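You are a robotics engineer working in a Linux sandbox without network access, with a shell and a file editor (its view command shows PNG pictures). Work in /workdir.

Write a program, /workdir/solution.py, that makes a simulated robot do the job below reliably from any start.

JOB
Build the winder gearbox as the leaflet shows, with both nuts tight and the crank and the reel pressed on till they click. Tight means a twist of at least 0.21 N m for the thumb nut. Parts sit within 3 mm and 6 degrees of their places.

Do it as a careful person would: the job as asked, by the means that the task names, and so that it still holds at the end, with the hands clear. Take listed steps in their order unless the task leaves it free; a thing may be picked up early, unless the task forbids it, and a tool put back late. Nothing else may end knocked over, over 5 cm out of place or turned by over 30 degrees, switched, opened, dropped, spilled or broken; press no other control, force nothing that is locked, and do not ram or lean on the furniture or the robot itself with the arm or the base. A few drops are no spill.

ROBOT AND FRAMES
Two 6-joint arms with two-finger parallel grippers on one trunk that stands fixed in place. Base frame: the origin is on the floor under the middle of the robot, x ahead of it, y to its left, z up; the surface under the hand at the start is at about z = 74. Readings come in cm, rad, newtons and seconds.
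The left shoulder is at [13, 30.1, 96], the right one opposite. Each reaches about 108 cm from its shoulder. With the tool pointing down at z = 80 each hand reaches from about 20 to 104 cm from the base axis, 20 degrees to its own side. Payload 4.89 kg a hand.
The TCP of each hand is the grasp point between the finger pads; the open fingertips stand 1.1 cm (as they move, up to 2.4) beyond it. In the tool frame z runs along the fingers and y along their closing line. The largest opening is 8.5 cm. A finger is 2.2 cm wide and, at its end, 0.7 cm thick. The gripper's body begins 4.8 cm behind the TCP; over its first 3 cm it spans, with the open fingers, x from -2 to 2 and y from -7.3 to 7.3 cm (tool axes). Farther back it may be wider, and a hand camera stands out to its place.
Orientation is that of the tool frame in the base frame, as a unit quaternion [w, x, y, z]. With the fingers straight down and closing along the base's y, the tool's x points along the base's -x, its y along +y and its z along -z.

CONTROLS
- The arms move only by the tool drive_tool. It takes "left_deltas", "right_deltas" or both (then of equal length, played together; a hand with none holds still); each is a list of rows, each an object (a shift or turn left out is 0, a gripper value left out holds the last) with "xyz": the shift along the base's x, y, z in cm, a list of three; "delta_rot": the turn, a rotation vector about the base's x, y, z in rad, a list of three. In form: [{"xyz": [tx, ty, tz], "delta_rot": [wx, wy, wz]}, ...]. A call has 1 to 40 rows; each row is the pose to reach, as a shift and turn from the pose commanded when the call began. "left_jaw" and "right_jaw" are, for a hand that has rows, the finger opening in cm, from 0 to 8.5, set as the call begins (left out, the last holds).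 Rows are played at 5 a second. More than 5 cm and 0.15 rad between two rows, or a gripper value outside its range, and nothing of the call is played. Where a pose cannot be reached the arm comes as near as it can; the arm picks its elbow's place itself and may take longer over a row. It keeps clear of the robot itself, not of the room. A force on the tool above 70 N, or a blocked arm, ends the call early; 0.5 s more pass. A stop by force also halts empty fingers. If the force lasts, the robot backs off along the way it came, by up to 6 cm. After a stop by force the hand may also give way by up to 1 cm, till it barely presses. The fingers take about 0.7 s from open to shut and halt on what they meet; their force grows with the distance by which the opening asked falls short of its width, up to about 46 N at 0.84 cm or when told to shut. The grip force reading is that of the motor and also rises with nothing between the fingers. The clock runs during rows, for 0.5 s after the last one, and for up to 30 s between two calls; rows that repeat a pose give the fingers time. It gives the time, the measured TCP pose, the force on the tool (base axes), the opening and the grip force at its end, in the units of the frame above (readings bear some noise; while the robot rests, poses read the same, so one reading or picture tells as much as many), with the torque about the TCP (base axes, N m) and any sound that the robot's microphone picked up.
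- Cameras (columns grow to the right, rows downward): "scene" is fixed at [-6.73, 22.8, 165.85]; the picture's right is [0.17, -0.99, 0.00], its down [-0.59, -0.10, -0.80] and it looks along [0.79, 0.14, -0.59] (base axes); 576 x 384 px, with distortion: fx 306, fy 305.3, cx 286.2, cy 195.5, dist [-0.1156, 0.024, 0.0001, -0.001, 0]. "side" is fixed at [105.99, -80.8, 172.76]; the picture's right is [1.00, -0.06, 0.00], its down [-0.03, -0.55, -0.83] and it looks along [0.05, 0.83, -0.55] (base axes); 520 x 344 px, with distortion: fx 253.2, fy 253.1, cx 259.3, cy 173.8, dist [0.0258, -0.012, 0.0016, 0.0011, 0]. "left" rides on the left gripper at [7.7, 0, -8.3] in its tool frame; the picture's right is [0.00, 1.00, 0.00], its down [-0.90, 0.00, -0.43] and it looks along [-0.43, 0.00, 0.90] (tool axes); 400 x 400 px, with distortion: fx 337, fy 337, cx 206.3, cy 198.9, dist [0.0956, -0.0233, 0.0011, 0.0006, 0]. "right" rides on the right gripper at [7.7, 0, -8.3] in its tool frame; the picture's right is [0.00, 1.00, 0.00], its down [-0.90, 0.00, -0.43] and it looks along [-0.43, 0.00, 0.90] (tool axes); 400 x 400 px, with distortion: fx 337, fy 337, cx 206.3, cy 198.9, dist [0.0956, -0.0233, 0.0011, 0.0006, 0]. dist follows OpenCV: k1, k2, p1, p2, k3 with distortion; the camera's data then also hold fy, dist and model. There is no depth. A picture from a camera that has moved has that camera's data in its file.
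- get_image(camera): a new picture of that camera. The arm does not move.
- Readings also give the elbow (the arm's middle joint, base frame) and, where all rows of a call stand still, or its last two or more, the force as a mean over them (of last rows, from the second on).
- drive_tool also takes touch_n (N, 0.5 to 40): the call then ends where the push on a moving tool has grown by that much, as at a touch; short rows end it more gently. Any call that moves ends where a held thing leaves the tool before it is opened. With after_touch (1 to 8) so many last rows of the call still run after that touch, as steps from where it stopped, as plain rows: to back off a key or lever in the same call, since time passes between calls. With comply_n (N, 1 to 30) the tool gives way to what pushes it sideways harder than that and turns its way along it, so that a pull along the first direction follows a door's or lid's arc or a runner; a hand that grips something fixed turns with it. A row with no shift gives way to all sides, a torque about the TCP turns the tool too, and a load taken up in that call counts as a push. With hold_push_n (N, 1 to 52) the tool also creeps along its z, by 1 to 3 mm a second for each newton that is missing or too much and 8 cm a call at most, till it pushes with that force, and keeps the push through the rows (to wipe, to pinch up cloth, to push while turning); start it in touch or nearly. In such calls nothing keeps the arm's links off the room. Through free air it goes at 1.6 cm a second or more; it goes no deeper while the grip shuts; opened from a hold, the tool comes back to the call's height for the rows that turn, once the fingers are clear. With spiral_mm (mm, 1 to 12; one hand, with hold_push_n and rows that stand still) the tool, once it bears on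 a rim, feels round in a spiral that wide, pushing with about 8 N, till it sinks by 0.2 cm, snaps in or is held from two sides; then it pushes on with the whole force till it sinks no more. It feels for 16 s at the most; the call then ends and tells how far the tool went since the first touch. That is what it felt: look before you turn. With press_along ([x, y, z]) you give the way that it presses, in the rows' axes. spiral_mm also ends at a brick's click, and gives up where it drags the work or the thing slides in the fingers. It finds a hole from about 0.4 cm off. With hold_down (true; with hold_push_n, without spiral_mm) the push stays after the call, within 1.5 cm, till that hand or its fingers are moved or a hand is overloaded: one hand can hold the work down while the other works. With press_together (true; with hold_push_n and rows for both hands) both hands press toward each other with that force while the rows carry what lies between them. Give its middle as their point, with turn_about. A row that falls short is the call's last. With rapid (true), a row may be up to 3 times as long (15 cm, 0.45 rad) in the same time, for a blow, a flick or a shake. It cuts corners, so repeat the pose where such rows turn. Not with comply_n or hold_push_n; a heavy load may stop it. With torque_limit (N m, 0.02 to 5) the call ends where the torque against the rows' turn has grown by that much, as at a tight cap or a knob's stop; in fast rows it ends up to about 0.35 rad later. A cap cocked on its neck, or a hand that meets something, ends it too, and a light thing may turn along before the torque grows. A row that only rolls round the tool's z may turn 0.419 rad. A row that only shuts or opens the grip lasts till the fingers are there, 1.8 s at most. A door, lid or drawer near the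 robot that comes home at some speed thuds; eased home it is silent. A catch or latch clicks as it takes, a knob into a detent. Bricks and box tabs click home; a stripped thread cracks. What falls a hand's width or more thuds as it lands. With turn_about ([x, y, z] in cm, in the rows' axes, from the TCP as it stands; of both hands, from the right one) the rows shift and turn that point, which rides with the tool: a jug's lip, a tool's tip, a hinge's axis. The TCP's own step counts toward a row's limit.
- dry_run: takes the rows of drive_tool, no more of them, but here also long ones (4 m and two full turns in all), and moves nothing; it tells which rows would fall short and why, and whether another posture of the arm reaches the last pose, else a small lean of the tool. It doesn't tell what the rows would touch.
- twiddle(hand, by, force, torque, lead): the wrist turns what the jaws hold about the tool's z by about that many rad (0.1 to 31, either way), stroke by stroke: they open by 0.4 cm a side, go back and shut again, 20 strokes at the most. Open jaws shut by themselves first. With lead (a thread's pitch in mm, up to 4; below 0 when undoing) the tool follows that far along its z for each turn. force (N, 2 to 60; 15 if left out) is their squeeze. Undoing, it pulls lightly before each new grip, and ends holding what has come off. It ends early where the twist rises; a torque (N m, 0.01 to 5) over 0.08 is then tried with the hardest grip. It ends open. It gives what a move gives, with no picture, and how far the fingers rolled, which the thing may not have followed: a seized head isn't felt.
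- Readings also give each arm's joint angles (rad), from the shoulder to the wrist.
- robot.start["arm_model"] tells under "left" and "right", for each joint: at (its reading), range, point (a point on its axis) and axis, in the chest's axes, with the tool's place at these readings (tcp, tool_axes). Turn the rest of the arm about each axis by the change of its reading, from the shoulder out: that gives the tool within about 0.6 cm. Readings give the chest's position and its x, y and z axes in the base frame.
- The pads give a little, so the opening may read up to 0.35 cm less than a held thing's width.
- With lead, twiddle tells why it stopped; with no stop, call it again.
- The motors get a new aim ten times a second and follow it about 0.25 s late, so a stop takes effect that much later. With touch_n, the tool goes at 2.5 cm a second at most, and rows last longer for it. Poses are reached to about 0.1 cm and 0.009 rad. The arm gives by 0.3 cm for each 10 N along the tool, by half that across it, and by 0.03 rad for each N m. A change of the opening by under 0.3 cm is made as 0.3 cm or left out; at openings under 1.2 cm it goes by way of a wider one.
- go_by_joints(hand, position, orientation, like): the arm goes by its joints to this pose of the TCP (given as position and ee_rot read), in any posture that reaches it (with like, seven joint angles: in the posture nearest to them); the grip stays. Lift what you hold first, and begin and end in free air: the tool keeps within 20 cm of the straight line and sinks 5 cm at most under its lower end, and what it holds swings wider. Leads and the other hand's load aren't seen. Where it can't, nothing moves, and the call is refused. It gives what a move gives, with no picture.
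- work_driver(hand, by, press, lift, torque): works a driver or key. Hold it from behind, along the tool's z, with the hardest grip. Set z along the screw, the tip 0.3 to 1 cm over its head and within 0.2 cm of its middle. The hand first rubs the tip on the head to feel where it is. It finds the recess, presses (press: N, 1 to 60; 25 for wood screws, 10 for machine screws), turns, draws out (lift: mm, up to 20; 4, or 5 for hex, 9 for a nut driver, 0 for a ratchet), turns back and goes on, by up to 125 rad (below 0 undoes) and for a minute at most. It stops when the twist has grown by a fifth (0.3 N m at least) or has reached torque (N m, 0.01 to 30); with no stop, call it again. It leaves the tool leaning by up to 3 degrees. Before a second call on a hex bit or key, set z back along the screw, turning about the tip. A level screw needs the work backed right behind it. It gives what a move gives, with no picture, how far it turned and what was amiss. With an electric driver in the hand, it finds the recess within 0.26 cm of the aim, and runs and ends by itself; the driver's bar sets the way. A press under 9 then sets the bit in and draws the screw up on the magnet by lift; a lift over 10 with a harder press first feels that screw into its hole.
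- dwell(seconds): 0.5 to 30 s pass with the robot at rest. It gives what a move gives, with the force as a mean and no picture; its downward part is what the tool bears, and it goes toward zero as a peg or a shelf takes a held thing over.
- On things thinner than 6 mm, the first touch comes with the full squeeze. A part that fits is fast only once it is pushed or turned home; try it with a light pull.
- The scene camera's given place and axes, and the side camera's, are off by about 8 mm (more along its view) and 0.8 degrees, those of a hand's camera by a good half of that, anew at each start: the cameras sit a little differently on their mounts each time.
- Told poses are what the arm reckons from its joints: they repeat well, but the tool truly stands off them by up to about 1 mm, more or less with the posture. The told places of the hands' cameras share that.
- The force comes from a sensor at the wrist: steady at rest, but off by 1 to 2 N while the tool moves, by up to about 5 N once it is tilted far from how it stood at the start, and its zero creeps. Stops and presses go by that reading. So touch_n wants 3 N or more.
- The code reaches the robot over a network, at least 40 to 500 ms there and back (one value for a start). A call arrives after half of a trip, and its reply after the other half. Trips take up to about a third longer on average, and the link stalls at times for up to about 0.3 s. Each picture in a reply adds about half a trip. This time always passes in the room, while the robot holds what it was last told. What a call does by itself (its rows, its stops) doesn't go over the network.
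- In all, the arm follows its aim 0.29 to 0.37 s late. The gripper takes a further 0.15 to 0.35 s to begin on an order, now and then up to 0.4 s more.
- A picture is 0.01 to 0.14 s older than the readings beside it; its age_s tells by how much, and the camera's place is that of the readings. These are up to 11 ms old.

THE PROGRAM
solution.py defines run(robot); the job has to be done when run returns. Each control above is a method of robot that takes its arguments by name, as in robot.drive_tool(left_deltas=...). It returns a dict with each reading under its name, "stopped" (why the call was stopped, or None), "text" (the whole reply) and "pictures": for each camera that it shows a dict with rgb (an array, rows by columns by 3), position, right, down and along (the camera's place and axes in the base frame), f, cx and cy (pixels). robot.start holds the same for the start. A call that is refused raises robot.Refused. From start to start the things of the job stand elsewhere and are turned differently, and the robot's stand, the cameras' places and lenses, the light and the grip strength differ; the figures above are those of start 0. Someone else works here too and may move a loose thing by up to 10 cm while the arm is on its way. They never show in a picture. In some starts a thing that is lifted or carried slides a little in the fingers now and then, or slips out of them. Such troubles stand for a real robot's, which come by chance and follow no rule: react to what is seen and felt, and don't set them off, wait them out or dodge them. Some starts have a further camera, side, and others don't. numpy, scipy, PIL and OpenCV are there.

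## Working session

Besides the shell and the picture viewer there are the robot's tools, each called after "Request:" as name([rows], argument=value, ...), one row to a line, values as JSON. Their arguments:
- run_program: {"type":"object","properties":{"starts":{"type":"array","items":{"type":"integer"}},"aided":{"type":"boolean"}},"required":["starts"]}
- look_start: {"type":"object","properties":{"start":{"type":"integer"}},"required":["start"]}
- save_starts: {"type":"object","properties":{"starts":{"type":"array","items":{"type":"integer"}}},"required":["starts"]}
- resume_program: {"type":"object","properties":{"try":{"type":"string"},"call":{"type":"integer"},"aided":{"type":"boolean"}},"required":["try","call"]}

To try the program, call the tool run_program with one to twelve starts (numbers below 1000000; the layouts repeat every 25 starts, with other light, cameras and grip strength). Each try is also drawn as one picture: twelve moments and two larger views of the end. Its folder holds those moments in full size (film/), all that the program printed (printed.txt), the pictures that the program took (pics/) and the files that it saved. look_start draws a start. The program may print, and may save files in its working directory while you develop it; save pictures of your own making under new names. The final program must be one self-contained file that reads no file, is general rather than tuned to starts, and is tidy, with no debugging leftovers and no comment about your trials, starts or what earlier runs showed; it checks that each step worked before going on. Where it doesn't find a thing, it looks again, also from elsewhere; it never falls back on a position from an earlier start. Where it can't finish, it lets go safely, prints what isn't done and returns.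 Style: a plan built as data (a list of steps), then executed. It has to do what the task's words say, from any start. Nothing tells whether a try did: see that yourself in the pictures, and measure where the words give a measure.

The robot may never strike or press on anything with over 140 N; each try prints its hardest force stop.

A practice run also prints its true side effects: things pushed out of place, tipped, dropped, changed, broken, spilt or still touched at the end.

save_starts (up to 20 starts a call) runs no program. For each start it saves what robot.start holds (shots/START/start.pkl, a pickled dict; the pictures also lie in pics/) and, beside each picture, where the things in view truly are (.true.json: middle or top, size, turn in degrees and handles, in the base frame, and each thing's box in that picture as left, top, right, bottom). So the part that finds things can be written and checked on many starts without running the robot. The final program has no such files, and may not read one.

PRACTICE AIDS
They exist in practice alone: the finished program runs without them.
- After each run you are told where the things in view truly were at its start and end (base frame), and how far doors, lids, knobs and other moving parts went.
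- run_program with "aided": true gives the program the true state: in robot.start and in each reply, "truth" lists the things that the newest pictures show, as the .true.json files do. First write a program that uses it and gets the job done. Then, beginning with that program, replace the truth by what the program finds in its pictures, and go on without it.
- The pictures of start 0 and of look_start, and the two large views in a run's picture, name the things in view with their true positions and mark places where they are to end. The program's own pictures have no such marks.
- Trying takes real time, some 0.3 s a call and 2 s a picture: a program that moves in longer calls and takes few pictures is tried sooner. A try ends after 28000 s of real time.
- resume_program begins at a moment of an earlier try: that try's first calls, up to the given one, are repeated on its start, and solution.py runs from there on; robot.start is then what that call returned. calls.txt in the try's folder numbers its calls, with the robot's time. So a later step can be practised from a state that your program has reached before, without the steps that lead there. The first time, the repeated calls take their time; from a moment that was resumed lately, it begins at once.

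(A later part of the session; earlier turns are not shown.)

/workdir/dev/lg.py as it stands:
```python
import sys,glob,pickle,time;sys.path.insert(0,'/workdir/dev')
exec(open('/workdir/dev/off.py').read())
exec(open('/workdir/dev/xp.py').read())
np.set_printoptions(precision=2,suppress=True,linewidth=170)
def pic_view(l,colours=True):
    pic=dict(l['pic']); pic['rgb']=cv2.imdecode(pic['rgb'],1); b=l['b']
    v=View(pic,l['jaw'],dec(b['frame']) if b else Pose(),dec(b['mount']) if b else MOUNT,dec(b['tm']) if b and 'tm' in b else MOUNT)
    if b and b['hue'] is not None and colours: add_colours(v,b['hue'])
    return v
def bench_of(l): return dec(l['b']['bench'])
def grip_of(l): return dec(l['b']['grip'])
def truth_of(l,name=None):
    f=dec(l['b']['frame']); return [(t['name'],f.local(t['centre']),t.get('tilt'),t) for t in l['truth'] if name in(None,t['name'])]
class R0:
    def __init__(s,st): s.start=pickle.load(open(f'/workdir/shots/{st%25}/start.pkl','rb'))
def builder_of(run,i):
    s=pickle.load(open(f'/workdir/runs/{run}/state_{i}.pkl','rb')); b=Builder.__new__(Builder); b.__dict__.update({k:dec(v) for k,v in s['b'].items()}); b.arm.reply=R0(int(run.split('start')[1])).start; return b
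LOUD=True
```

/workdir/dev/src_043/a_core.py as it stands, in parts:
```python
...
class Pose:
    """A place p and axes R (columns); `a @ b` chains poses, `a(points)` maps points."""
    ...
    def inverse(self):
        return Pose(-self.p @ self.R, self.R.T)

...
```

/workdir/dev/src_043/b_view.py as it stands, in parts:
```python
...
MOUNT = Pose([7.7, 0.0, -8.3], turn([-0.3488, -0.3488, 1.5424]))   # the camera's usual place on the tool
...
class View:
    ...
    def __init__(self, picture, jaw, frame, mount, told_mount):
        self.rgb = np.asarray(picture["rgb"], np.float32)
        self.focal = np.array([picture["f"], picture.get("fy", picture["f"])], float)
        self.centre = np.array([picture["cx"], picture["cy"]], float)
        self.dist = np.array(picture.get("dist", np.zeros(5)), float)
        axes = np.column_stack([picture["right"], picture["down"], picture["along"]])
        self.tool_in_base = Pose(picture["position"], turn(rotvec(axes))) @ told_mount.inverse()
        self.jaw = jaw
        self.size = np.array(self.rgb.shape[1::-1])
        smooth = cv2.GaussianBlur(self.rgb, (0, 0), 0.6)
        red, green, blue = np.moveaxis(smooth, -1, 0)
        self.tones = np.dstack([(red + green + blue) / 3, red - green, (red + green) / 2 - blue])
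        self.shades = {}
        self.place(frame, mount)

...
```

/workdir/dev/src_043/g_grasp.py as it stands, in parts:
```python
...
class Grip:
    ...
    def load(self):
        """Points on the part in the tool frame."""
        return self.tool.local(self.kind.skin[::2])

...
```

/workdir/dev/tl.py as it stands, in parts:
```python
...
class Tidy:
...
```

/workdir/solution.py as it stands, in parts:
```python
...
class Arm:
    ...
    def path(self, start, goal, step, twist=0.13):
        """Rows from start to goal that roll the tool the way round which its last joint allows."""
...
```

View /workdir/dev/a.png

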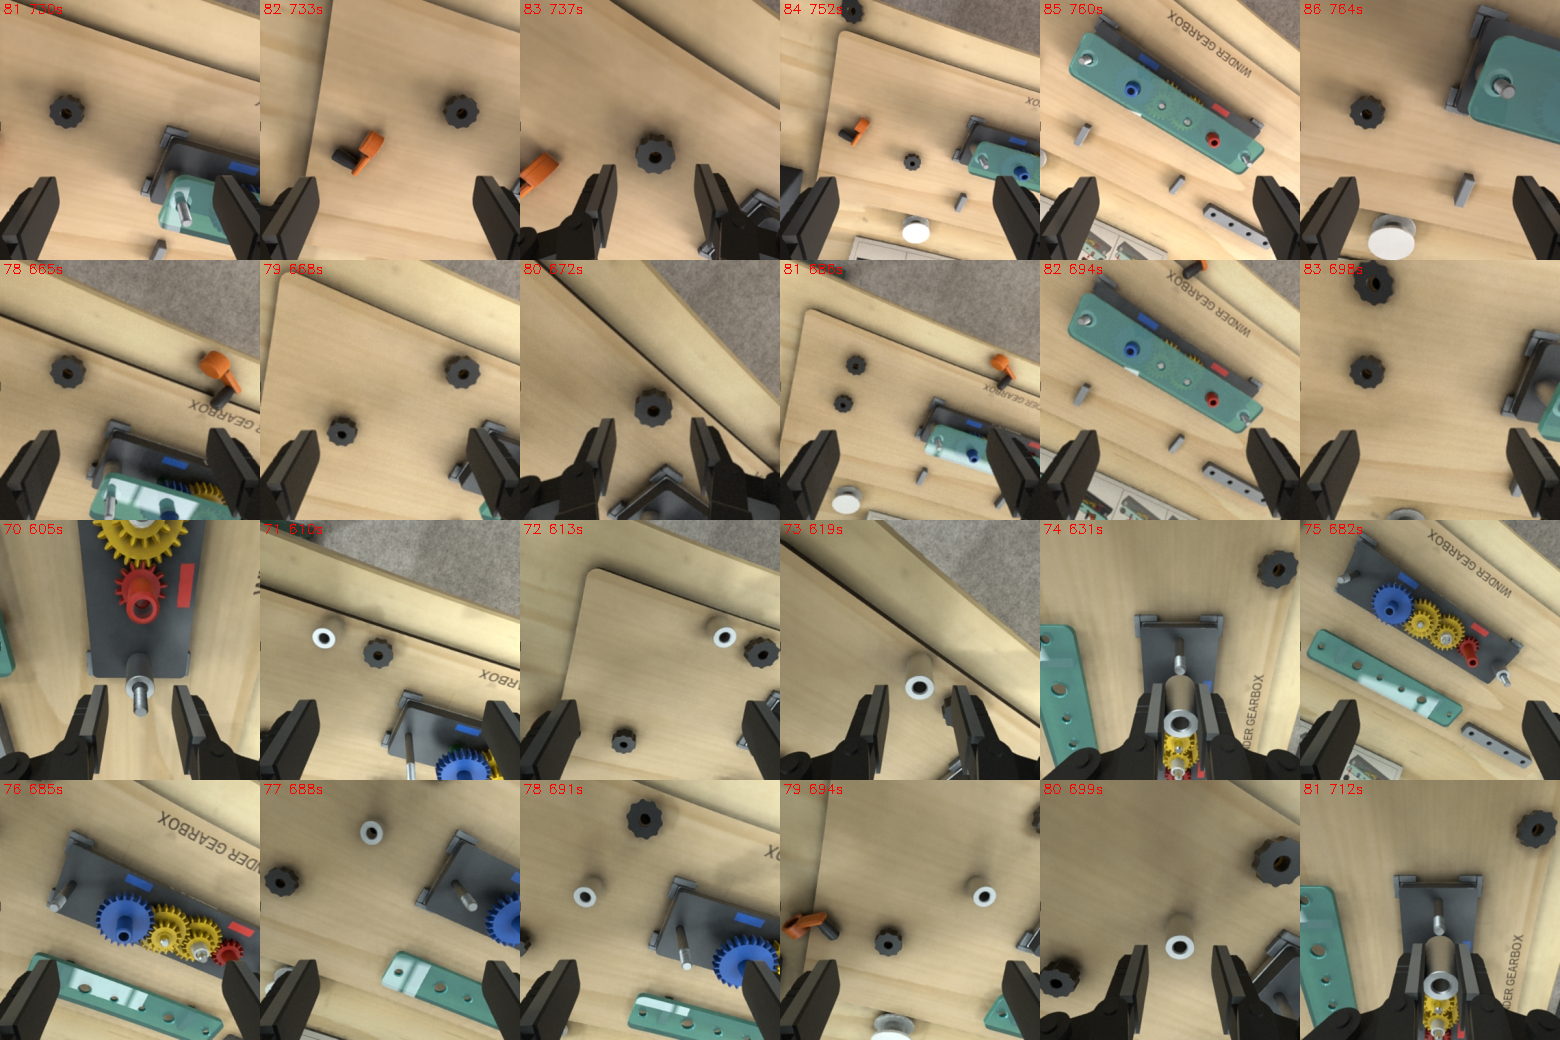

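```bash
cd /workdir
cat src/*.py | cmp - solution.py && echo same
```

```text
same
```

Request:
run_program(starts=[351,352,353,355,358,360,361,362,365,368,371,374])

```text
start 351: the program ran to its end; ended at 1615 s after 598 calls; force stops 0; side effects: none; picture: runs/044_start351/film.png
truly, at the start (base frame, cm): steel axle middle [97.0, 34.8, 77.5], turned -135.0 degrees; steel axle middle [94.2, 32.0, 77.5], turned -135.0 degrees; crank gear middle [90.3, 62.1, 76.9], turned -117.0 degrees; short spacer middle [48.9, 5.1, 75.5], turned -121.0 degrees; long spacer middle [64.1, 36.2, 75.0], turned 78.0 degrees; double gear middle [75.9, 48.8, 75.7], turned -26.0 degrees; double gear middle [94.2, 42.6, 76.0], turned 3.0 degrees; reel gear middle [84.9, 55.5, 76.5], turned 117.0 degrees; short spacer middle [52.6, 17.7, 75.5], turned -75.0 degrees; metal pillar middle [43.1, 11.0, 76.5], turned 122.0 degrees; metal pillar middle [56.2, 16.5, 76.5], turned -125.0 degrees; acrylic cover middle [81.0, 20.9, 76.5], turned -135.0 degrees; thumb nut middle [57.3, 25.7, 75.7], turned 29.0 degrees; thumb nut middle [54.6, -0.4, 75.7], turned 141.0 degrees; crank middle [44.2, 17.4, 75.4], turned -147.0 degrees; take-up reel middle [61.7, 1.8, 76.1], turned 138.0 degrees
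truly, at the end (base frame, cm): steel axle middle [73.8, 30.7, 78.3], turned -90.0 degrees; steel axle middle [71.2, 28.0, 78.3], turned -81.0 degrees; crank gear middle [76.5, 33.4, 79.5], turned -133.0 degrees; double gear middle [73.9, 30.7, 78.0], turned 28.0 degrees; double gear middle [71.2, 28.0, 79.0], turned 41.0 degrees; reel gear middle [68.5, 25.3, 80.5], turned 137.0 degrees; metal pillar middle [64.5, 21.4, 78.5], turned -173.0 degrees; metal pillar middle [80.4, 37.2, 78.5], turned -64.0 degrees; acrylic cover middle [72.5, 29.4, 80.4], turned -135.0 degrees; thumb nut middle [80.4, 37.3, 81.4], turned 52.0 degrees; thumb nut middle [64.6, 21.4, 81.4], turned -152.0 degrees; crank middle [75.5, 32.4, 82.6], turned -136.0 degrees; take-up reel middle [68.5, 25.3, 82.2], turned -154.0 degrees; gearbox base middle [72.5, 29.3, 78.6], turned -135.0 degrees; gearbox kit board middle [75.3, 26.5, 75.1], turned -135.0 degrees; address label middle [52.5, -10.8, 81.5], turned -135.0 degrees
fit the short spacer at x = +1.9 cm: a move was cut short (stopped in row 9 (left hand): the held thing left the tool)
fit the long spacer at x = +5.7 cm: the long spacer has slid in the fingers
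fit the long spacer at x = +5.7 cm: a move was cut short (stopped in row 6 (left hand): the held thing left the tool)
fit the long spacer at x = +5.7 cm: a move was cut short (stopped in row 5 (left hand): the held thing left the tool)
The gearbox is built.

start 352: the program ran to its end; ended at 1820 s after 703 calls; force stops 0; side effects: none; picture: runs/044_start352/film.png
truly, at the start (base frame, cm): steel axle middle [89.2, -44.0, 77.5], turned -180.0 degrees; crank gear middle [93.4, -18.3, 76.9], turned -54.0 degrees; short spacer middle [55.7, -21.4, 75.5], turned 14.0 degrees; long spacer middle [73.0, -19.7, 75.0], turned 173.0 degrees; double gear middle [84.6, -21.4, 76.0], turned 8.0 degrees; double gear middle [102.6, -20.8, 76.0], turned -86.0 degrees; reel gear middle [104.9, -27.8, 76.5], turned -12.0 degrees; short spacer middle [42.9, -19.1, 74.5], turned 31.0 degrees; metal pillar middle [38.8, -25.4, 76.5], turned 35.0 degrees; metal pillar middle [45.6, -38.9, 76.5], turned 60.0 degrees; acrylic cover middle [72.0, -42.5, 76.5], turned -180.0 degrees; thumb nut middle [37.3, -29.9, 75.3], turned 52.0 degrees; thumb nut middle [53.4, -38.8, 75.7], turned -53.0 degrees; crank middle [48.0, -26.8, 75.9], turned 68.0 degrees; take-up reel middle [52.8, -52.8, 75.1], turned 147.0 degrees; address label middle [29.5, -44.8, 81.5], turned -180.0 degrees
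truly, at the end (base frame, cm): steel axle middle [73.9, -30.5, 78.3], turned -135.0 degrees; steel axle middle [70.1, -30.5, 78.3], turned -165.0 degrees; crank gear middle [77.7, -30.5, 79.5], turned -52.0 degrees; short spacer middle [70.2, -30.4, 77.5], turned 0.0 degrees; long spacer middle [66.3, -30.5, 78.0], turned 91.0 degrees; double gear middle [73.9, -30.5, 78.0], turned -132.0 degrees; double gear middle [70.1, -30.4, 79.0], turned -91.0 degrees; reel gear middle [66.4, -30.5, 80.5], turned -19.0 degrees; short spacer middle [73.9, -30.5, 79.5], turned -49.0 degrees; metal pillar middle [60.8, -30.6, 78.5], turned 34.0 degrees; metal pillar middle [83.3, -30.4, 78.5], turned 74.0 degrees; acrylic cover middle [72.0, -30.5, 80.4], turned -180.0 degrees; thumb nut middle [83.2, -30.4, 81.4], turned -47.0 degrees; crank middle [76.3, -30.5, 82.6], turned -179.0 degrees; take-up reel middle [66.4, -30.5, 82.2], turned -133.0 degrees; gearbox base middle [72.0, -30.5, 78.6], turned -180.0 degrees
fit the long spacer at x = +5.7 cm: the long spacer has slid in the fingers
fit the double gear at x = -1.9 cm: a move was cut short (stopped in row 3 (right hand): the held thing left the tool)
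fit the double gear at x = -1.9 cm: the double gear does not go down onto its seat
fit the short spacer at x = -1.9 cm: the fingers closed to 0.00 cm, which is not the short spacer
fit the reel at x = +5.7 cm: the reel has slid in the fingers
The gearbox is built.

start 353: the program ran to its end; ended at 1526 s after 571 calls; force stops 0; side effects: none; picture: runs/044_start353/film.png
truly, at the start (base frame, cm): steel axle middle [97.0, 34.8, 77.5], turned -135.0 degrees; crank gear middle [83.7, 40.7, 77.5], turned -77.0 degrees; long spacer middle [55.4, 28.8, 74.7], turned 43.0 degrees; double gear middle [90.5, 38.5, 76.0], turned 40.0 degrees; double gear middle [98.0, 53.6, 75.7], turned -42.0 degrees; reel gear middle [85.3, 58.7, 76.2], turned -2.0 degrees; short spacer middle [67.3, 34.4, 75.5], turned 17.0 degrees; metal pillar middle [53.3, 6.6, 76.5], turned 8.0 degrees; metal pillar middle [44.2, 6.1, 74.9], turned 132.0 degrees; acrylic cover middle [81.0, 20.9, 76.5], turned -135.0 degrees; thumb nut middle [59.3, 31.4, 75.2], turned -179.0 degrees; thumb nut middle [72.1, 38.5, 75.7], turned 10.0 degrees; crank middle [53.1, -2.3, 75.0], turned 10.0 degrees; take-up reel middle [70.9, 3.3, 76.1], turned 90.0 degrees; address label middle [52.5, -10.8, 81.5], turned -135.0 degrees; label feeder middle [55.9, -14.2, 77.7], turned -135.0 degrees
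truly, at the end (base frame, cm): steel axle middle [73.8, 30.7, 78.3], turned -91.0 degrees; steel axle middle [71.1, 28.0, 78.3], turned -83.0 degrees; crank gear middle [76.6, 33.4, 79.5], turned -68.0 degrees; double gear middle [73.9, 30.7, 78.0], turned 96.0 degrees; double gear middle [71.1, 28.0, 79.0], turned -29.0 degrees; reel gear middle [68.5, 25.3, 80.5], turned 13.0 degrees; metal pillar middle [80.4, 37.3, 78.5], turned 78.0 degrees; metal pillar middle [64.5, 21.5, 78.5], turned -175.0 degrees; acrylic cover middle [72.5, 29.4, 80.4], turned -135.0 degrees; thumb nut middle [80.4, 37.3, 81.4], turned -135.0 degrees; thumb nut middle [64.6, 21.5, 81.4], turned 92.0 degrees; crank middle [75.6, 32.4, 82.6], turned -135.0 degrees; take-up reel middle [68.5, 25.3, 82.2], turned 149.0 degrees; gearbox base middle [72.5, 29.4, 78.6], turned -135.0 degrees; gearbox kit board middle [75.3, 26.5, 75.1], turned -135.0 degrees; address label middle [52.5, -10.8, 81.5], turned -135.0 degrees
The gearbox is built.

start 355: the program ran to its end; ended at 1314 s after 570 calls; force stops 0; side effects: none; picture: runs/044_start355/film.png
truly, at the start (base frame, cm): steel axle middle [102.7, 40.4, 77.5], turned -135.0 degrees; steel axle middle [99.8, 37.6, 77.5], turned -135.0 degrees; steel axle middle [97.0, 34.8, 77.5], turned -135.0 degrees; steel axle middle [94.2, 32.0, 77.5], turned -135.0 degrees; crank gear middle [93.2, 59.9, 76.9], turned 3.0 degrees; short spacer middle [54.6, 3.3, 75.5], turned 97.0 degrees; long spacer middle [46.2, 6.4, 75.0], turned 34.0 degrees; double gear middle [72.7, 45.2, 75.7], turned -173.0 degrees; double gear middle [99.8, 48.1, 76.0], turned 124.0 degrees; reel gear middle [80.1, 52.7, 76.3], turned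 38.0 degrees; short spacer middle [44.2, 9.8, 75.5], turned -163.0 degrees; metal pillar middle [57.3, 30.2, 75.5], turned 81.0 degrees; metal pillar middle [61.1, 10.3, 76.5], turned 56.0 degrees; acrylic cover middle [81.0, 20.9, 76.5], turned -135.0 degrees; thumb nut middle [47.0, 19.5, 75.0], turned -73.0 degrees; thumb nut middle [52.0, 6.2, 75.7], turned -126.0 degrees
truly, at the end (base frame, cm): steel axle middle [73.8, 30.7, 78.3], turned -88.0 degrees; steel axle middle [71.1, 28.0, 78.3], turned -86.0 degrees; crank gear middle [76.5, 33.4, 79.5], turned 26.0 degrees; double gear middle [73.8, 30.7, 78.0], turned -123.0 degrees; double gear middle [71.1, 28.0, 79.0], turned 141.0 degrees; reel gear middle [68.5, 25.3, 80.5], turned 80.0 degrees; metal pillar middle [64.5, 21.4, 78.5], turned 113.0 degrees; acrylic cover middle [72.5, 29.4, 80.4], turned -135.0 degrees; thumb nut middle [80.4, 37.2, 81.4], turned -36.0 degrees; thumb nut middle [64.5, 21.4, 81.4], turned -65.0 degrees; crank middle [75.5, 32.4, 82.6], turned -136.0 degrees; take-up reel middle [68.5, 25.3, 82.2], turned 49.0 degrees; gearbox base middle [72.5, 29.3, 78.6], turned -135.0 degrees; gearbox kit board middle [75.3, 26.5, 75.1], turned -135.0 degrees; address label middle [52.5, -10.8, 81.5], turned -135.0 degrees; label feeder middle [55.9, -14.2, 77.7], turned -135.0 degrees
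fit the long spacer at x = +5.7 cm: the long spacer has slid in the fingers
fit the reel gear at x = +5.7 cm: a move was cut short (stopped in row 1 (left hand): the held thing left the tool)
The gearbox is built.

start 358: the program ran to its end; ended at 1185 s after 475 calls; force stops 0; side effects: none; picture: runs/044_start358/film.png
truly, at the start (base frame, cm): steel axle middle [100.6, 31.3, 77.5], turned -135.0 degrees; steel axle middle [97.7, 28.4, 77.5], turned -135.0 degrees; crank gear middle [91.0, 46.3, 77.5], turned 156.0 degrees; short spacer middle [57.3, 0.1, 75.5], turned -128.0 degrees; long spacer middle [67.3, 28.8, 76.0], turned 138.0 degrees; double gear middle [93.3, 36.1, 76.0], turned -135.0 degrees; double gear middle [92.1, 56.7, 75.9], turned -110.0 degrees; reel gear middle [76.2, 38.8, 76.5], turned 57.0 degrees; short spacer middle [54.0, 8.7, 75.5], turned -156.0 degrees; metal pillar middle [47.9, 11.2, 76.5], turned 8.0 degrees; metal pillar middle [57.8, 23.6, 75.5], turned 144.0 degrees; acrylic cover middle [84.5, 17.3, 76.5], turned -135.0 degrees; thumb nut middle [55.8, 17.2, 75.7], turned 146.0 degrees; thumb nut middle [66.7, 12.4, 75.7], turned 139.0 degrees; crank middle [50.4, 5.5, 75.9], turned 170.0 degrees; take-up reel middle [70.6, -7.5, 75.7], turned 131.0 degrees
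truly, at the end (base frame, cm): steel axle middle [77.4, 27.1, 78.3], turned -89.0 degrees; steel axle middle [74.7, 24.5, 78.3], turned -90.0 degrees; crank gear middle [80.1, 29.8, 79.5], turned -179.0 degrees; double gear middle [77.4, 27.1, 78.0], turned -93.0 degrees; double gear middle [74.7, 24.5, 79.0], turned -72.0 degrees; reel gear middle [72.0, 21.8, 80.5], turned 85.0 degrees; metal pillar middle [68.1, 17.9, 78.5], turned 68.0 degrees; metal pillar middle [83.9, 33.7, 78.5], turned -169.0 degrees; acrylic cover middle [76.0, 25.8, 80.4], turned -135.0 degrees; thumb nut middle [68.1, 17.9, 81.4], turned -161.0 degrees; thumb nut middle [83.9, 33.8, 81.4], turned 129.0 degrees; crank middle [79.1, 28.8, 82.6], turned -135.0 degrees; take-up reel middle [72.0, 21.8, 82.2], turned -159.0 degrees; gearbox base middle [76.0, 25.8, 78.6], turned -135.0 degrees; gearbox kit board middle [78.9, 23.0, 75.1], turned -135.0 degrees; address label middle [56.1, -14.4, 81.5], turned -135.0 degrees
The gearbox is built.

start 360: the program ran to its end; ended at 1443 s after 564 calls; force stops 0; side effects: none; picture: runs/044_start360/film.png
truly, at the start (base frame, cm): crank gear middle [89.2, 49.3, 77.5], turned 113.0 degrees; short spacer middle [68.3, 32.8, 75.5], turned -45.0 degrees; long spacer middle [46.2, 5.1, 74.7], turned -45.0 degrees; double gear middle [94.3, 58.1, 75.6], turned 93.0 degrees; double gear middle [100.2, 51.8, 75.6], turned 159.0 degrees; reel gear middle [70.4, 43.8, 76.2], turned 83.0 degrees; short spacer middle [50.9, 20.6, 75.5], turned 35.0 degrees; metal pillar middle [64.5, 10.6, 76.5], turned -67.0 degrees; metal pillar middle [60.6, 27.8, 76.5], turned 34.0 degrees; acrylic cover middle [81.0, 20.9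, 76.5], turned -135.0 degrees; thumb nut middle [51.3, 1.5, 75.3], turned -10.0 degrees; thumb nut middle [63.7, 33.7, 75.7], turned 57.0 degrees; crank middle [44.6, 11.5, 75.9], turned -69.0 degrees; take-up reel middle [65.7, -4.2, 75.9], turned 152.0 degrees; address label middle [52.5, -10.8, 81.5], turned -135.0 degrees; label feeder middle [55.9, -14.2, 77.7], turned -135.0 degrees
truly, at the end (base frame, cm): steel axle middle [73.8, 30.6, 78.3], turned -90.0 degrees; steel axle middle [71.1, 28.0, 78.3], turned -90.0 degrees; crank gear middle [76.5, 33.3, 79.5], turned 113.0 degrees; double gear middle [71.1, 28.0, 79.0], turned 118.0 degrees; double gear middle [73.8, 30.6, 78.0], turned -160.0 degrees; reel gear middle [68.4, 25.3, 80.5], turned 124.0 degrees; metal pillar middle [64.5, 21.4, 78.5], turned -10.0 degrees; metal pillar middle [80.4, 37.2, 78.5], turned 98.0 degrees; acrylic cover middle [72.4, 29.2, 80.4], turned -135.0 degrees; thumb nut middle [64.5, 21.4, 81.4], turned 62.0 degrees; thumb nut middle [80.4, 37.2, 81.4], turned 77.0 degrees; crank middle [75.5, 32.3, 82.6], turned -135.0 degrees; take-up reel middle [68.4, 25.3, 82.2], turned -127.0 degrees; gearbox base middle [72.5, 29.3, 78.6], turned -135.0 degrees; gearbox kit board middle [75.3, 26.5, 75.1], turned -135.0 degrees; address label middle [52.5, -10.8, 81.5], turned -135.0 degrees
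fit the double gear at x = +1.9 cm: a move was cut short (stopped in row 5 (left hand): the held thing left the tool)
fit the crank at x = -5.7 cm: a move was cut short (stopped in row 15 (left hand): the held thing left the tool)
The gearbox is built.

start 361: the program ran to its end; ended at 1421 s after 497 calls; force stops 0; side effects: none; picture: runs/044_start361/film.png
truly, at the start (base frame, cm): steel axle middle [97.0, 34.8, 77.5], turned -135.0 degrees; steel axle middle [94.2, 32.0, 77.5], turned -135.0 degrees; crank gear middle [103.5, 49.2, 76.9], turned 54.0 degrees; short spacer middle [59.4, 25.9, 75.5], turned -139.0 degrees; long spacer middle [63.2, 29.1, 76.0], turned 11.0 degrees; double gear middle [84.5, 41.4, 76.0], turned -117.0 degrees; double gear middle [90.2, 35.8, 76.0], turned -149.0 degrees; reel gear middle [67.5, 41.0, 76.1], turned 149.0 degrees; metal pillar middle [46.9, 16.5, 76.5], turned 33.0 degrees; metal pillar middle [54.4, 2.8, 76.5], turned -94.0 degrees; acrylic cover middle [81.0, 20.9, 76.5], turned -135.0 degrees; thumb nut middle [63.1, 8.6, 75.7], turned -53.0 degrees; thumb nut middle [51.4, 11.0, 75.7], turned -172.0 degrees; crank middle [57.7, 14.6, 75.9], turned -172.0 degrees; take-up reel middle [62.8, -1.8, 76.1], turned -112.0 degrees; address label middle [52.5, -10.8, 81.5], turned -135.0 degrees
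truly, at the end (base frame, cm): steel axle middle [73.8, 30.7, 78.3], turned -90.0 degrees; steel axle middle [71.2, 28.1, 78.3], turned -90.0 degrees; crank gear middle [76.6, 33.4, 79.5], turned 65.0 degrees; double gear middle [71.1, 28.1, 79.0], turned -71.0 degrees; double gear middle [73.8, 30.8, 78.0], turned -117.0 degrees; reel gear middle [68.6, 25.3, 80.5], turned 176.0 degrees; metal pillar middle [80.4, 37.3, 78.5], turned 96.0 degrees; metal pillar middle [64.6, 21.4, 78.5], turned -20.0 degrees; acrylic cover middle [72.6, 29.4, 80.4], turned -135.0 degrees; thumb nut middle [80.4, 37.3, 81.4], turned 3.0 degrees; thumb nut middle [64.6, 21.4, 81.4], turned -127.0 degrees; crank middle [75.6, 32.4, 82.6], turned -134.0 degrees; take-up reel middle [68.6, 25.3, 82.2], turned -70.0 degrees; gearbox base middle [72.5, 29.4, 78.6], turned -135.0 degrees; gearbox kit board middle [75.3, 26.5, 75.1], turned -135.0 degrees; address label middle [52.5, -10.8, 81.5], turned -135.0 degrees
fit the double gear at x = -1.9 cm: the fingers closed to 0.00 cm, which is not the double gear
The gearbox is built.

start 362: the program ran to its end; ended at 1386 s after 540 calls; force stops 0; side effects: none; picture: runs/044_start362/film.png
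truly, at the start (base frame, cm): steel axle middle [101.2, -44.0, 77.5], turned -180.0 degrees; steel axle middle [97.2, -44.0, 77.5], turned -180.0 degrees; steel axle middle [93.2, -44.0, 77.5], turned -180.0 degrees; steel axle middle [89.2, -44.0, 77.5], turned -180.0 degrees; crank gear middle [89.6, -23.6, 77.5], turned -84.0 degrees; short spacer middle [52.3, -25.4, 75.5], turned 39.0 degrees; long spacer middle [49.6, -32.4, 76.0], turned 61.0 degrees; double gear middle [90.5, -31.6, 76.0], turned -52.0 degrees; double gear middle [76.2, -22.0, 76.0], turned 1.0 degrees; reel gear middle [99.6, -20.8, 76.5], turned -22.0 degrees; short spacer middle [60.3, -38.2, 75.5], turned 19.0 degrees; metal pillar middle [65.7, -23.4, 76.5], turned 107.0 degrees; metal pillar middle [55.2, -17.6, 74.9], turned 0.0 degrees; acrylic cover middle [72.0, -42.5, 76.5], turned -180.0 degrees; thumb nut middle [44.0, -31.3, 75.7], turned 93.0 degrees; thumb nut middle [43.4, -24.7, 75.7], turned 81.0 degrees
truly, at the end (base frame, cm): steel axle middle [73.9, -30.5, 78.3], turned -165.0 degrees; steel axle middle [70.1, -30.5, 78.3], turned -164.0 degrees; crank gear middle [77.7, -30.5, 79.5], turned -91.0 degrees; double gear middle [70.1, -30.5, 79.0], turned -56.0 degrees; double gear middle [73.9, -30.5, 78.0], turned -6.0 degrees; reel gear middle [66.3, -30.5, 80.5], turned -14.0 degrees; metal pillar middle [60.8, -30.5, 78.5], turned 24.0 degrees; acrylic cover middle [72.0, -30.5, 80.4], turned 180.0 degrees; thumb nut middle [83.2, -30.5, 81.4], turned 84.0 degrees; thumb nut middle [60.8, -30.5, 81.4], turned 66.0 degrees; crank middle [76.3, -30.5, 82.6], turned 179.0 degrees; take-up reel middle [66.3, -30.5, 82.2], turned -63.0 degrees; gearbox base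 middle [72.0, -30.5, 78.6], turned 180.0 degrees; gearbox kit board middle [72.0, -34.5, 75.1], turned -180.0 degrees; dice pack middle [112.0, -44.0, 74.9], turned -176.0 degrees
The gearbox is built.

start 365: the program ran to its end; ended at 1557 s after 650 calls; force stops 0; side effects: none; picture: runs/044_start365/film.png
truly, at the start (base frame, cm): steel axle middle [102.7, 40.4, 77.5], turned -135.0 degrees; steel axle middle [99.8, 37.6, 77.5], turned -135.0 degrees; steel axle middle [97.0, 34.8, 77.5], turned -135.0 degrees; steel axle middle [94.2, 32.0, 77.5], turned -135.0 degrees; crank gear middle [98.9, 59.1, 75.2], turned -52.0 degrees; short spacer middle [59.8, 26.2, 75.5], turned 131.0 degrees; long spacer middle [69.2, 34.8, 76.0], turned 164.0 degrees; double gear middle [82.1, 47.4, 76.0], turned 59.0 degrees; double gear middle [91.3, 42.9, 76.0], turned 178.0 degrees; reel gear middle [61.7, 34.7, 76.2], turned 156.0 degrees; short spacer middle [55.4, -0.2, 75.5], turned -134.0 degrees; metal pillar middle [57.1, 5.6, 76.5], turned -19.0 degrees; metal pillar middle [51.4, 24.0, 75.5], turned -86.0 degrees; acrylic cover middle [81.0, 20.9, 76.5], turned -135.0 degrees; thumb nut middle [54.8, 14.9, 75.7], turned -141.0 degrees; thumb nut middle [43.0, 9.7, 75.3], turned 140.0 degrees
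truly, at the end (base frame, cm): steel axle middle [73.8, 30.7, 78.3], turned -85.0 degrees; steel axle middle [71.1, 28.0, 78.3], turned -90.0 degrees; double gear middle [71.1, 28.0, 79.0], turned -157.0 degrees; reel gear middle [68.5, 25.3, 80.5], turned -136.0 degrees; acrylic cover middle [72.5, 29.3, 80.4], turned -135.0 degrees; thumb nut middle [80.3, 37.3, 81.4], turned -92.0 degrees; thumb nut middle [64.5, 21.4, 81.4], turned -155.0 degrees; crank middle [75.5, 32.4, 82.6], turned -135.0 degrees; take-up reel middle [68.5, 25.3, 82.2], turned -172.0 degrees; gearbox base middle [72.4, 29.3, 78.6], turned -135.0 degrees; gearbox kit board middle [75.3, 26.5, 75.1], turned -135.0 degrees; address label middle [52.5, -10.8, 81.5], turned -135.0 degrees; label feeder middle [55.9, -14.2, 77.7], turned -135.0 degrees; gearbox leaflet middle [99.7, 2.6, 87.3], turned -131.0 degrees; dice pack middle [110.3, 48.1, 74.9], turned -131.0 degrees
fit the reel at x = +5.7 cm: a move was cut short (stopped in row 8 (left hand): the held thing left the tool)
fit the reel at x = +5.7 cm: the fingers closed to 1.59 cm, which is not the reel
fit the reel at x = +5.7 cm: the reel is no longer where it was
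The gearbox is built.

start 368: the program ran to its end; ended at 1401 s after 603 calls; force stops 0; side effects: none; picture: runs/044_start368/film.png
truly, at the start (base frame, cm): steel axle middle [102.7, 40.4, 77.5], turned -135.0 degrees; steel axle middle [99.8, 37.6, 77.5], turned -135.0 degrees; steel axle middle [97.0, 34.8, 77.5], turned -135.0 degrees; steel axle middle [94.2, 32.0, 77.5], turned -135.0 degrees; crank gear middle [89.2, 40.1, 77.5], turned 141.0 degrees; short spacer middle [56.9, 13.9, 75.5], turned -51.0 degrees; long spacer middle [51.3, 6.0, 76.0], turned 116.0 degrees; double gear middle [69.1, 39.0, 76.0], turned 51.0 degrees; double gear middle [97.7, 49.7, 76.0], turned 178.0 degrees; reel gear middle [84.8, 52.8, 76.5], turned -46.0 degrees; metal pillar middle [61.9, 34.4, 75.5], turned -152.0 degrees; metal pillar middle [62.2, 16.8, 76.5], turned -116.0 degrees; acrylic cover middle [81.0, 20.9, 76.5], turned -135.0 degrees; thumb nut middle [49.4, 23.3, 74.8], turned 22.0 degrees; thumb nut middle [42.4, 9.4, 75.4], turned -44.0 degrees; crank middle [47.2, 17.7, 75.8], turned -60.0 degrees
truly, at the end (base frame, cm): steel axle middle [73.8, 30.7, 78.3], turned -60.0 degrees; steel axle middle [71.2, 28.0, 78.3], turned -90.0 degrees; crank gear middle [76.5, 33.4, 79.5], turned -166.0 degrees; long spacer middle [68.5, 25.3, 78.0], turned -165.0 degrees; double gear middle [73.8, 30.7, 78.0], turned 152.0 degrees; double gear middle [71.2, 28.0, 79.0], turned -44.0 degrees; metal pillar middle [64.6, 21.4, 78.5], turned -120.0 degrees; metal pillar middle [80.4, 37.3, 78.5], turned -87.0 degrees; acrylic cover middle [72.5, 29.4, 80.4], turned -135.0 degrees; thumb nut middle [80.4, 37.3, 81.4], turned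 117.0 degrees; thumb nut middle [64.6, 21.4, 81.4], turned 85.0 degrees; crank middle [75.5, 32.5, 82.6], turned -138.0 degrees; take-up reel middle [68.5, 25.3, 82.2], turned -175.0 degrees; gearbox base middle [72.5, 29.4, 78.6], turned -135.0 degrees; gearbox kit board middle [75.3, 26.5, 75.1], turned -135.0 degrees; address label middle [52.5, -10.8, 81.5], turned -135.0 degrees
fit the double gear at x = -1.9 cm: a move was cut short (stopped in row 4 (left hand): the held thing left the tool)
fit the double gear at x = -1.9 cm: the double gear does not go down onto its seat
fit the double gear at x = +1.9 cm: a move was cut short (stopped in row 4 (left hand): the held thing left the tool)
fit the crank at x = -5.7 cm: a move was cut short (stopped in row 6 (left hand): the held thing left the tool)
The gearbox is built.

start 371: the program ran to its end; ended at 1368 s after 582 calls; force stops 0; side effects: none; picture: runs/044_start371/film.png
truly, at the start (base frame, cm): steel axle middle [90.7, 42.6, 77.5], turned -135.0 degrees; crank gear middle [97.5, 67.0, 75.2], turned -56.0 degrees; long spacer middle [46.3, 33.4, 75.0], turned -119.0 degrees; double gear middle [76.7, 61.4, 76.0], turned -132.0 degrees; double gear middle [89.7, 49.6, 76.0], turned 42.0 degrees; reel gear middle [64.8, 47.6, 76.5], turned 107.0 degrees; short spacer middle [50.6, 17.4, 75.5], turned 89.0 degrees; metal pillar middle [48.8, 8.1, 74.9], turned -46.0 degrees; metal pillar middle [41.8, 16.2, 74.9], turned -45.0 degrees; acrylic cover middle [77.4, 31.5, 76.5], turned -135.0 degrees; thumb nut middle [51.0, 35.6, 75.7], turned 84.0 degrees; thumb nut middle [43.0, 29.6, 75.0], turned -34.0 degrees; crank middle [50.0, 24.7, 75.9], turned 81.0 degrees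; take-up reel middle [72.7, 13.6, 75.1], turned 81.0 degrees; address label middle [49.0, -0.2, 81.5], turned -135.0 degrees; label feeder middle [52.4, -3.6, 77.7], turned -135.0 degrees
truly, at the end (base frame, cm): steel axle middle [70.3, 41.3, 78.3], turned -91.0 degrees; steel axle middle [67.6, 38.6, 78.3], turned -104.0 degrees; crank gear middle [73.0, 44.0, 79.5], turned 101.0 degrees; double gear middle [70.3, 41.3, 78.0], turned -95.0 degrees; double gear middle [67.6, 38.6, 79.0], turned 66.0 degrees; metal pillar middle [61.0, 32.1, 78.5], turned 72.0 degrees; metal pillar middle [76.9, 47.8, 78.5], turned -23.0 degrees; acrylic cover middle [69.0, 40.0, 80.4], turned -135.0 degrees; thumb nut middle [76.9, 47.8, 81.4], turned 114.0 degrees; thumb nut middle [61.0, 32.1, 81.4], turned 72.0 degrees; crank middle [72.1, 43.0, 82.6], turned -134.0 degrees; take-up reel middle [65.0, 36.0, 82.2], turned 159.0 degrees; gearbox base middle [69.0, 40.0, 78.6], turned -135.0 degrees; gearbox kit board middle [71.8, 37.1, 75.1], turned -135.0 degrees; gearbox leaflet middle [89.4, 8.8, 87.3], turned -135.0 degrees; address label middle [49.0, -0.2, 81.5], turned -135.0 degrees
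screw on the thumb nut at x = +11.2 cm: the thumb nut has slid in the fingers
The gearbox is built.

start 374: the program ran to its end; ended at 1393 s after 563 calls; force stops 0; side effects: none; picture: runs/044_start374/film.png
truly, at the start (base frame, cm): steel axle middle [101.2, -44.0, 77.5], turned -180.0 degrees; steel axle middle [93.2, -44.0, 77.5], turned -180.0 degrees; steel axle middle [89.2, -44.0, 77.5], turned -180.0 degrees; crank gear middle [84.5, -23.8, 77.5], turned 4.0 degrees; short spacer middle [83.6, -38.0, 75.5], turned -142.0 degrees; long spacer middle [39.1, -25.4, 76.0], turned 162.0 degrees; double gear middle [91.7, -21.1, 76.0], turned 90.0 degrees; double gear middle [94.6, -33.3, 76.0], turned -90.0 degrees; reel gear middle [101.9, -22.4, 76.5], turned -82.0 degrees; short spacer middle [60.5, -23.3, 75.5], turned 42.0 degrees; metal pillar middle [35.5, -33.4, 74.9], turned -90.0 degrees; metal pillar middle [39.4, -21.0, 76.5], turned -179.0 degrees; acrylic cover middle [72.0, -42.5, 76.5], turned -180.0 degrees; thumb nut middle [50.1, -19.6, 75.2], turned -73.0 degrees; thumb nut middle [56.6, -32.1, 75.7], turned 98.0 degrees; crank middle [44.2, -24.0, 75.9], turned -76.0 degrees
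truly, at the end (base frame, cm): steel axle middle [73.9, -30.5, 78.3], turned -165.0 degrees; steel axle middle [70.2, -30.5, 78.3], turned -158.0 degrees; crank gear middle [77.8, -30.5, 79.5], turned -33.0 degrees; short spacer middle [74.0, -30.5, 79.5], turned -48.0 degrees; long spacer middle [66.4, -30.5, 78.0], turned 122.0 degrees; double gear middle [70.2, -30.5, 79.0], turned 85.0 degrees; double gear middle [74.0, -30.5, 78.0], turned -71.0 degrees; reel gear middle [66.4, -30.5, 80.5], turned -93.0 degrees; short spacer middle [70.2, -30.5, 77.5], turned 22.0 degrees; metal pillar middle [60.8, -30.5, 78.5], turned -99.0 degrees; metal pillar middle [83.3, -30.5, 78.5], turned 164.0 degrees; acrylic cover middle [72.1, -30.5, 80.4], turned 180.0 degrees; thumb nut middle [60.8, -30.5, 81.4], turned -95.0 degrees; thumb nut middle [83.2, -30.5, 81.4], turned 79.0 degrees; crank middle [76.4, -30.5, 82.6], turned -178.0 degrees; take-up reel middle [66.4, -30.5, 82.2], turned 134.0 degrees
fit the short spacer at x = +1.9 cm: the fingers closed to 0.00 cm, which is not the short spacer
The gearbox is built.
```

```bash
cd /workdir
cat src/*.py | cmp - solution.py && cmp solution.py runs/044_start351/solution.py && echo same
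for k in "left the tool" "has slid" "no longer where" "fingers closed to" "does not go down"; do echo "$k: $(cat runs/04[34]_*/printed.txt | grep -c "$k") in $(grep -l "$k" runs/04[34]_*/printed.txt | wc -l) tries"; done
python3 - <<'E'
import cv2,glob,os,numpy as np
A=[];B=[]
for d in sorted(glob.glob('runs/044_*')):
    hand='right' if int(d[-3:])%25 in (2,12,24) else 'left'
    f=sorted(glob.glob(d+f'/pics/*_{hand}.png'),key=lambda f:int(os.path.basename(f).split('_')[0]))[-1]
    im=cv2.resize(cv2.imread(f),(280,280),interpolation=cv2.INTER_AREA); cv2.putText(im,d[-3:],(4,18),0,.6,(0,0,255),2); A.append(im)
    im=cv2.imread(sorted(glob.glob(d+'/film/*.png'))[-1])
    im=cv2.resize(im,(420,280),interpolation=cv2.INTER_AREA); cv2.putText(im,d[-3:],(4,18),0,.6,(0,0,255),2); B.append(im)
for L,n in((A,'a'),(B,'b')): cv2.imwrite(f'dev/{n}.png',np.vstack([np.hstack(L[i:i+4]) for i in range(0,12,4)]))
E
```

```text
same
left the tool: 15 in 10 tries
has slid: 6 in 5 tries
no longer where: 3 in 3 tries
fingers closed to: 6 in 6 tries
does not go down: 3 in 3 tries
```

View /workdir/dev/a.png

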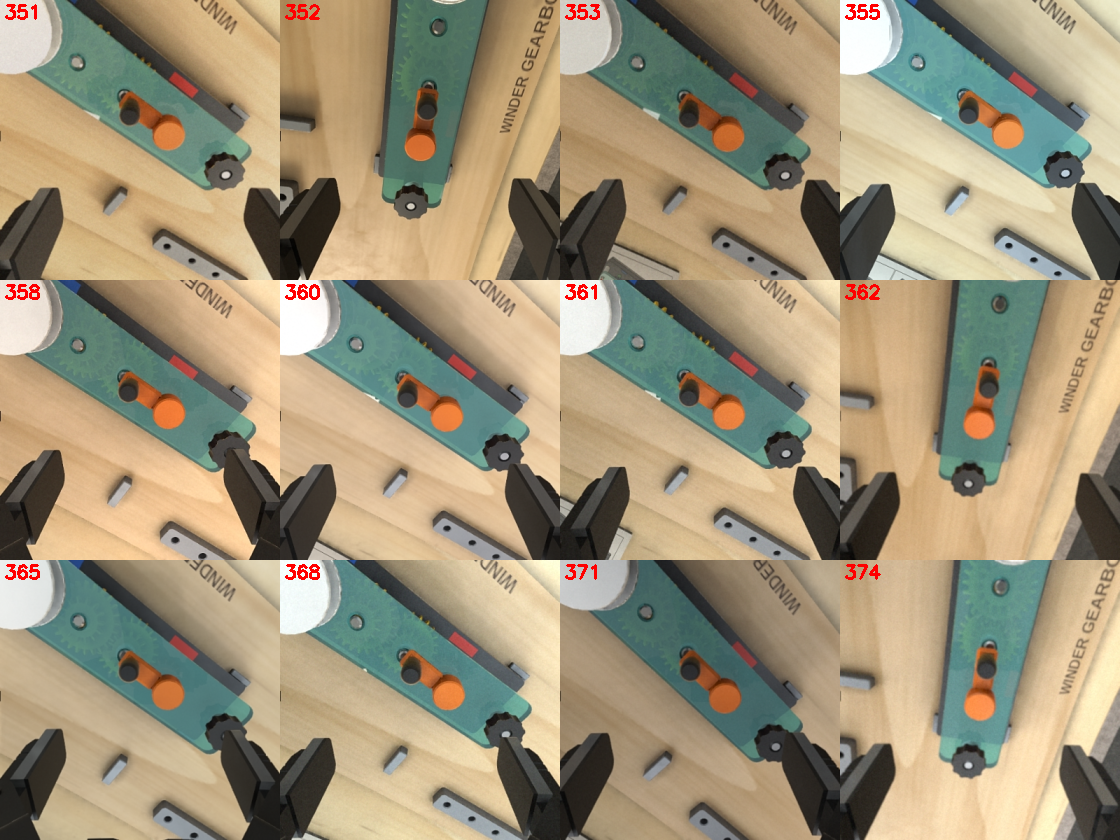

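View /workdir/dev/b.png

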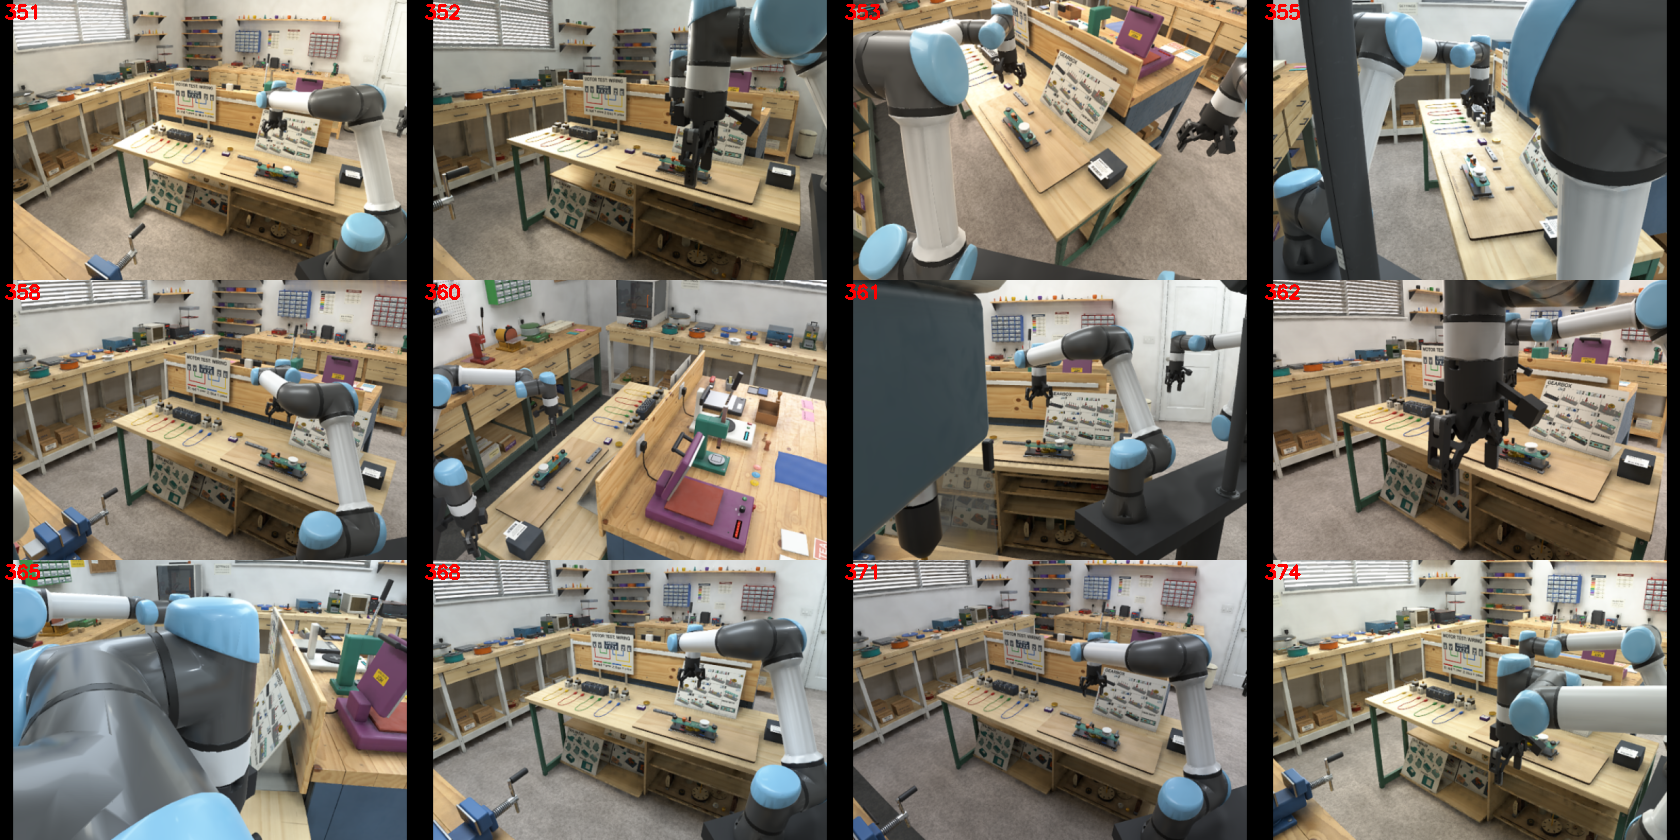

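```bash
cd /workdir; python3 - <<'E'
exec(open('dev/tl.py').read())
ims=[]
for d in sorted(glob.glob('runs/04[34]_*')):
    T=Tidy(os.path.basename(d)); P=[]
    for k in range(len(T.files)):
        p=json.load(open(T.files[k][:-3]+'json')); ax=np.column_stack([p['right'],p['down'],p['along']])
        P.append((T.frame.inverse()@Pose(p['position'],ax)@MOUNT.inverse()).p)
    k=[k for k,p in enumerate(P) if np.hypot(p[0]+1.9,p[1])<1.0 and p[2]<12][-1]
    im=cv2.resize(cv2.imread(T.files[k])[130:370,85:325],(200,200),interpolation=cv2.INTER_AREA); cv2.putText(im,d[-3:],(4,16),0,.55,(0,0,255),2); ims.append(im)
    if d.endswith('352'):
        ks=[k for k,p in enumerate(P) if np.hypot(p[0]-5.7,p[1])<1.0][-1:]; extra=[cv2.resize(cv2.imread(T.files[k]),(200,200),interpolation=cv2.INTER_AREA) for k in ks]
ims+=extra; ims+=[0*ims[0]]*(-len(ims)%7)
cv2.imwrite('dev/a.png',np.vstack([np.hstack(ims[i:i+7]) for i in range(0,len(ims),7)]))
E
```

```text
(no output)
```

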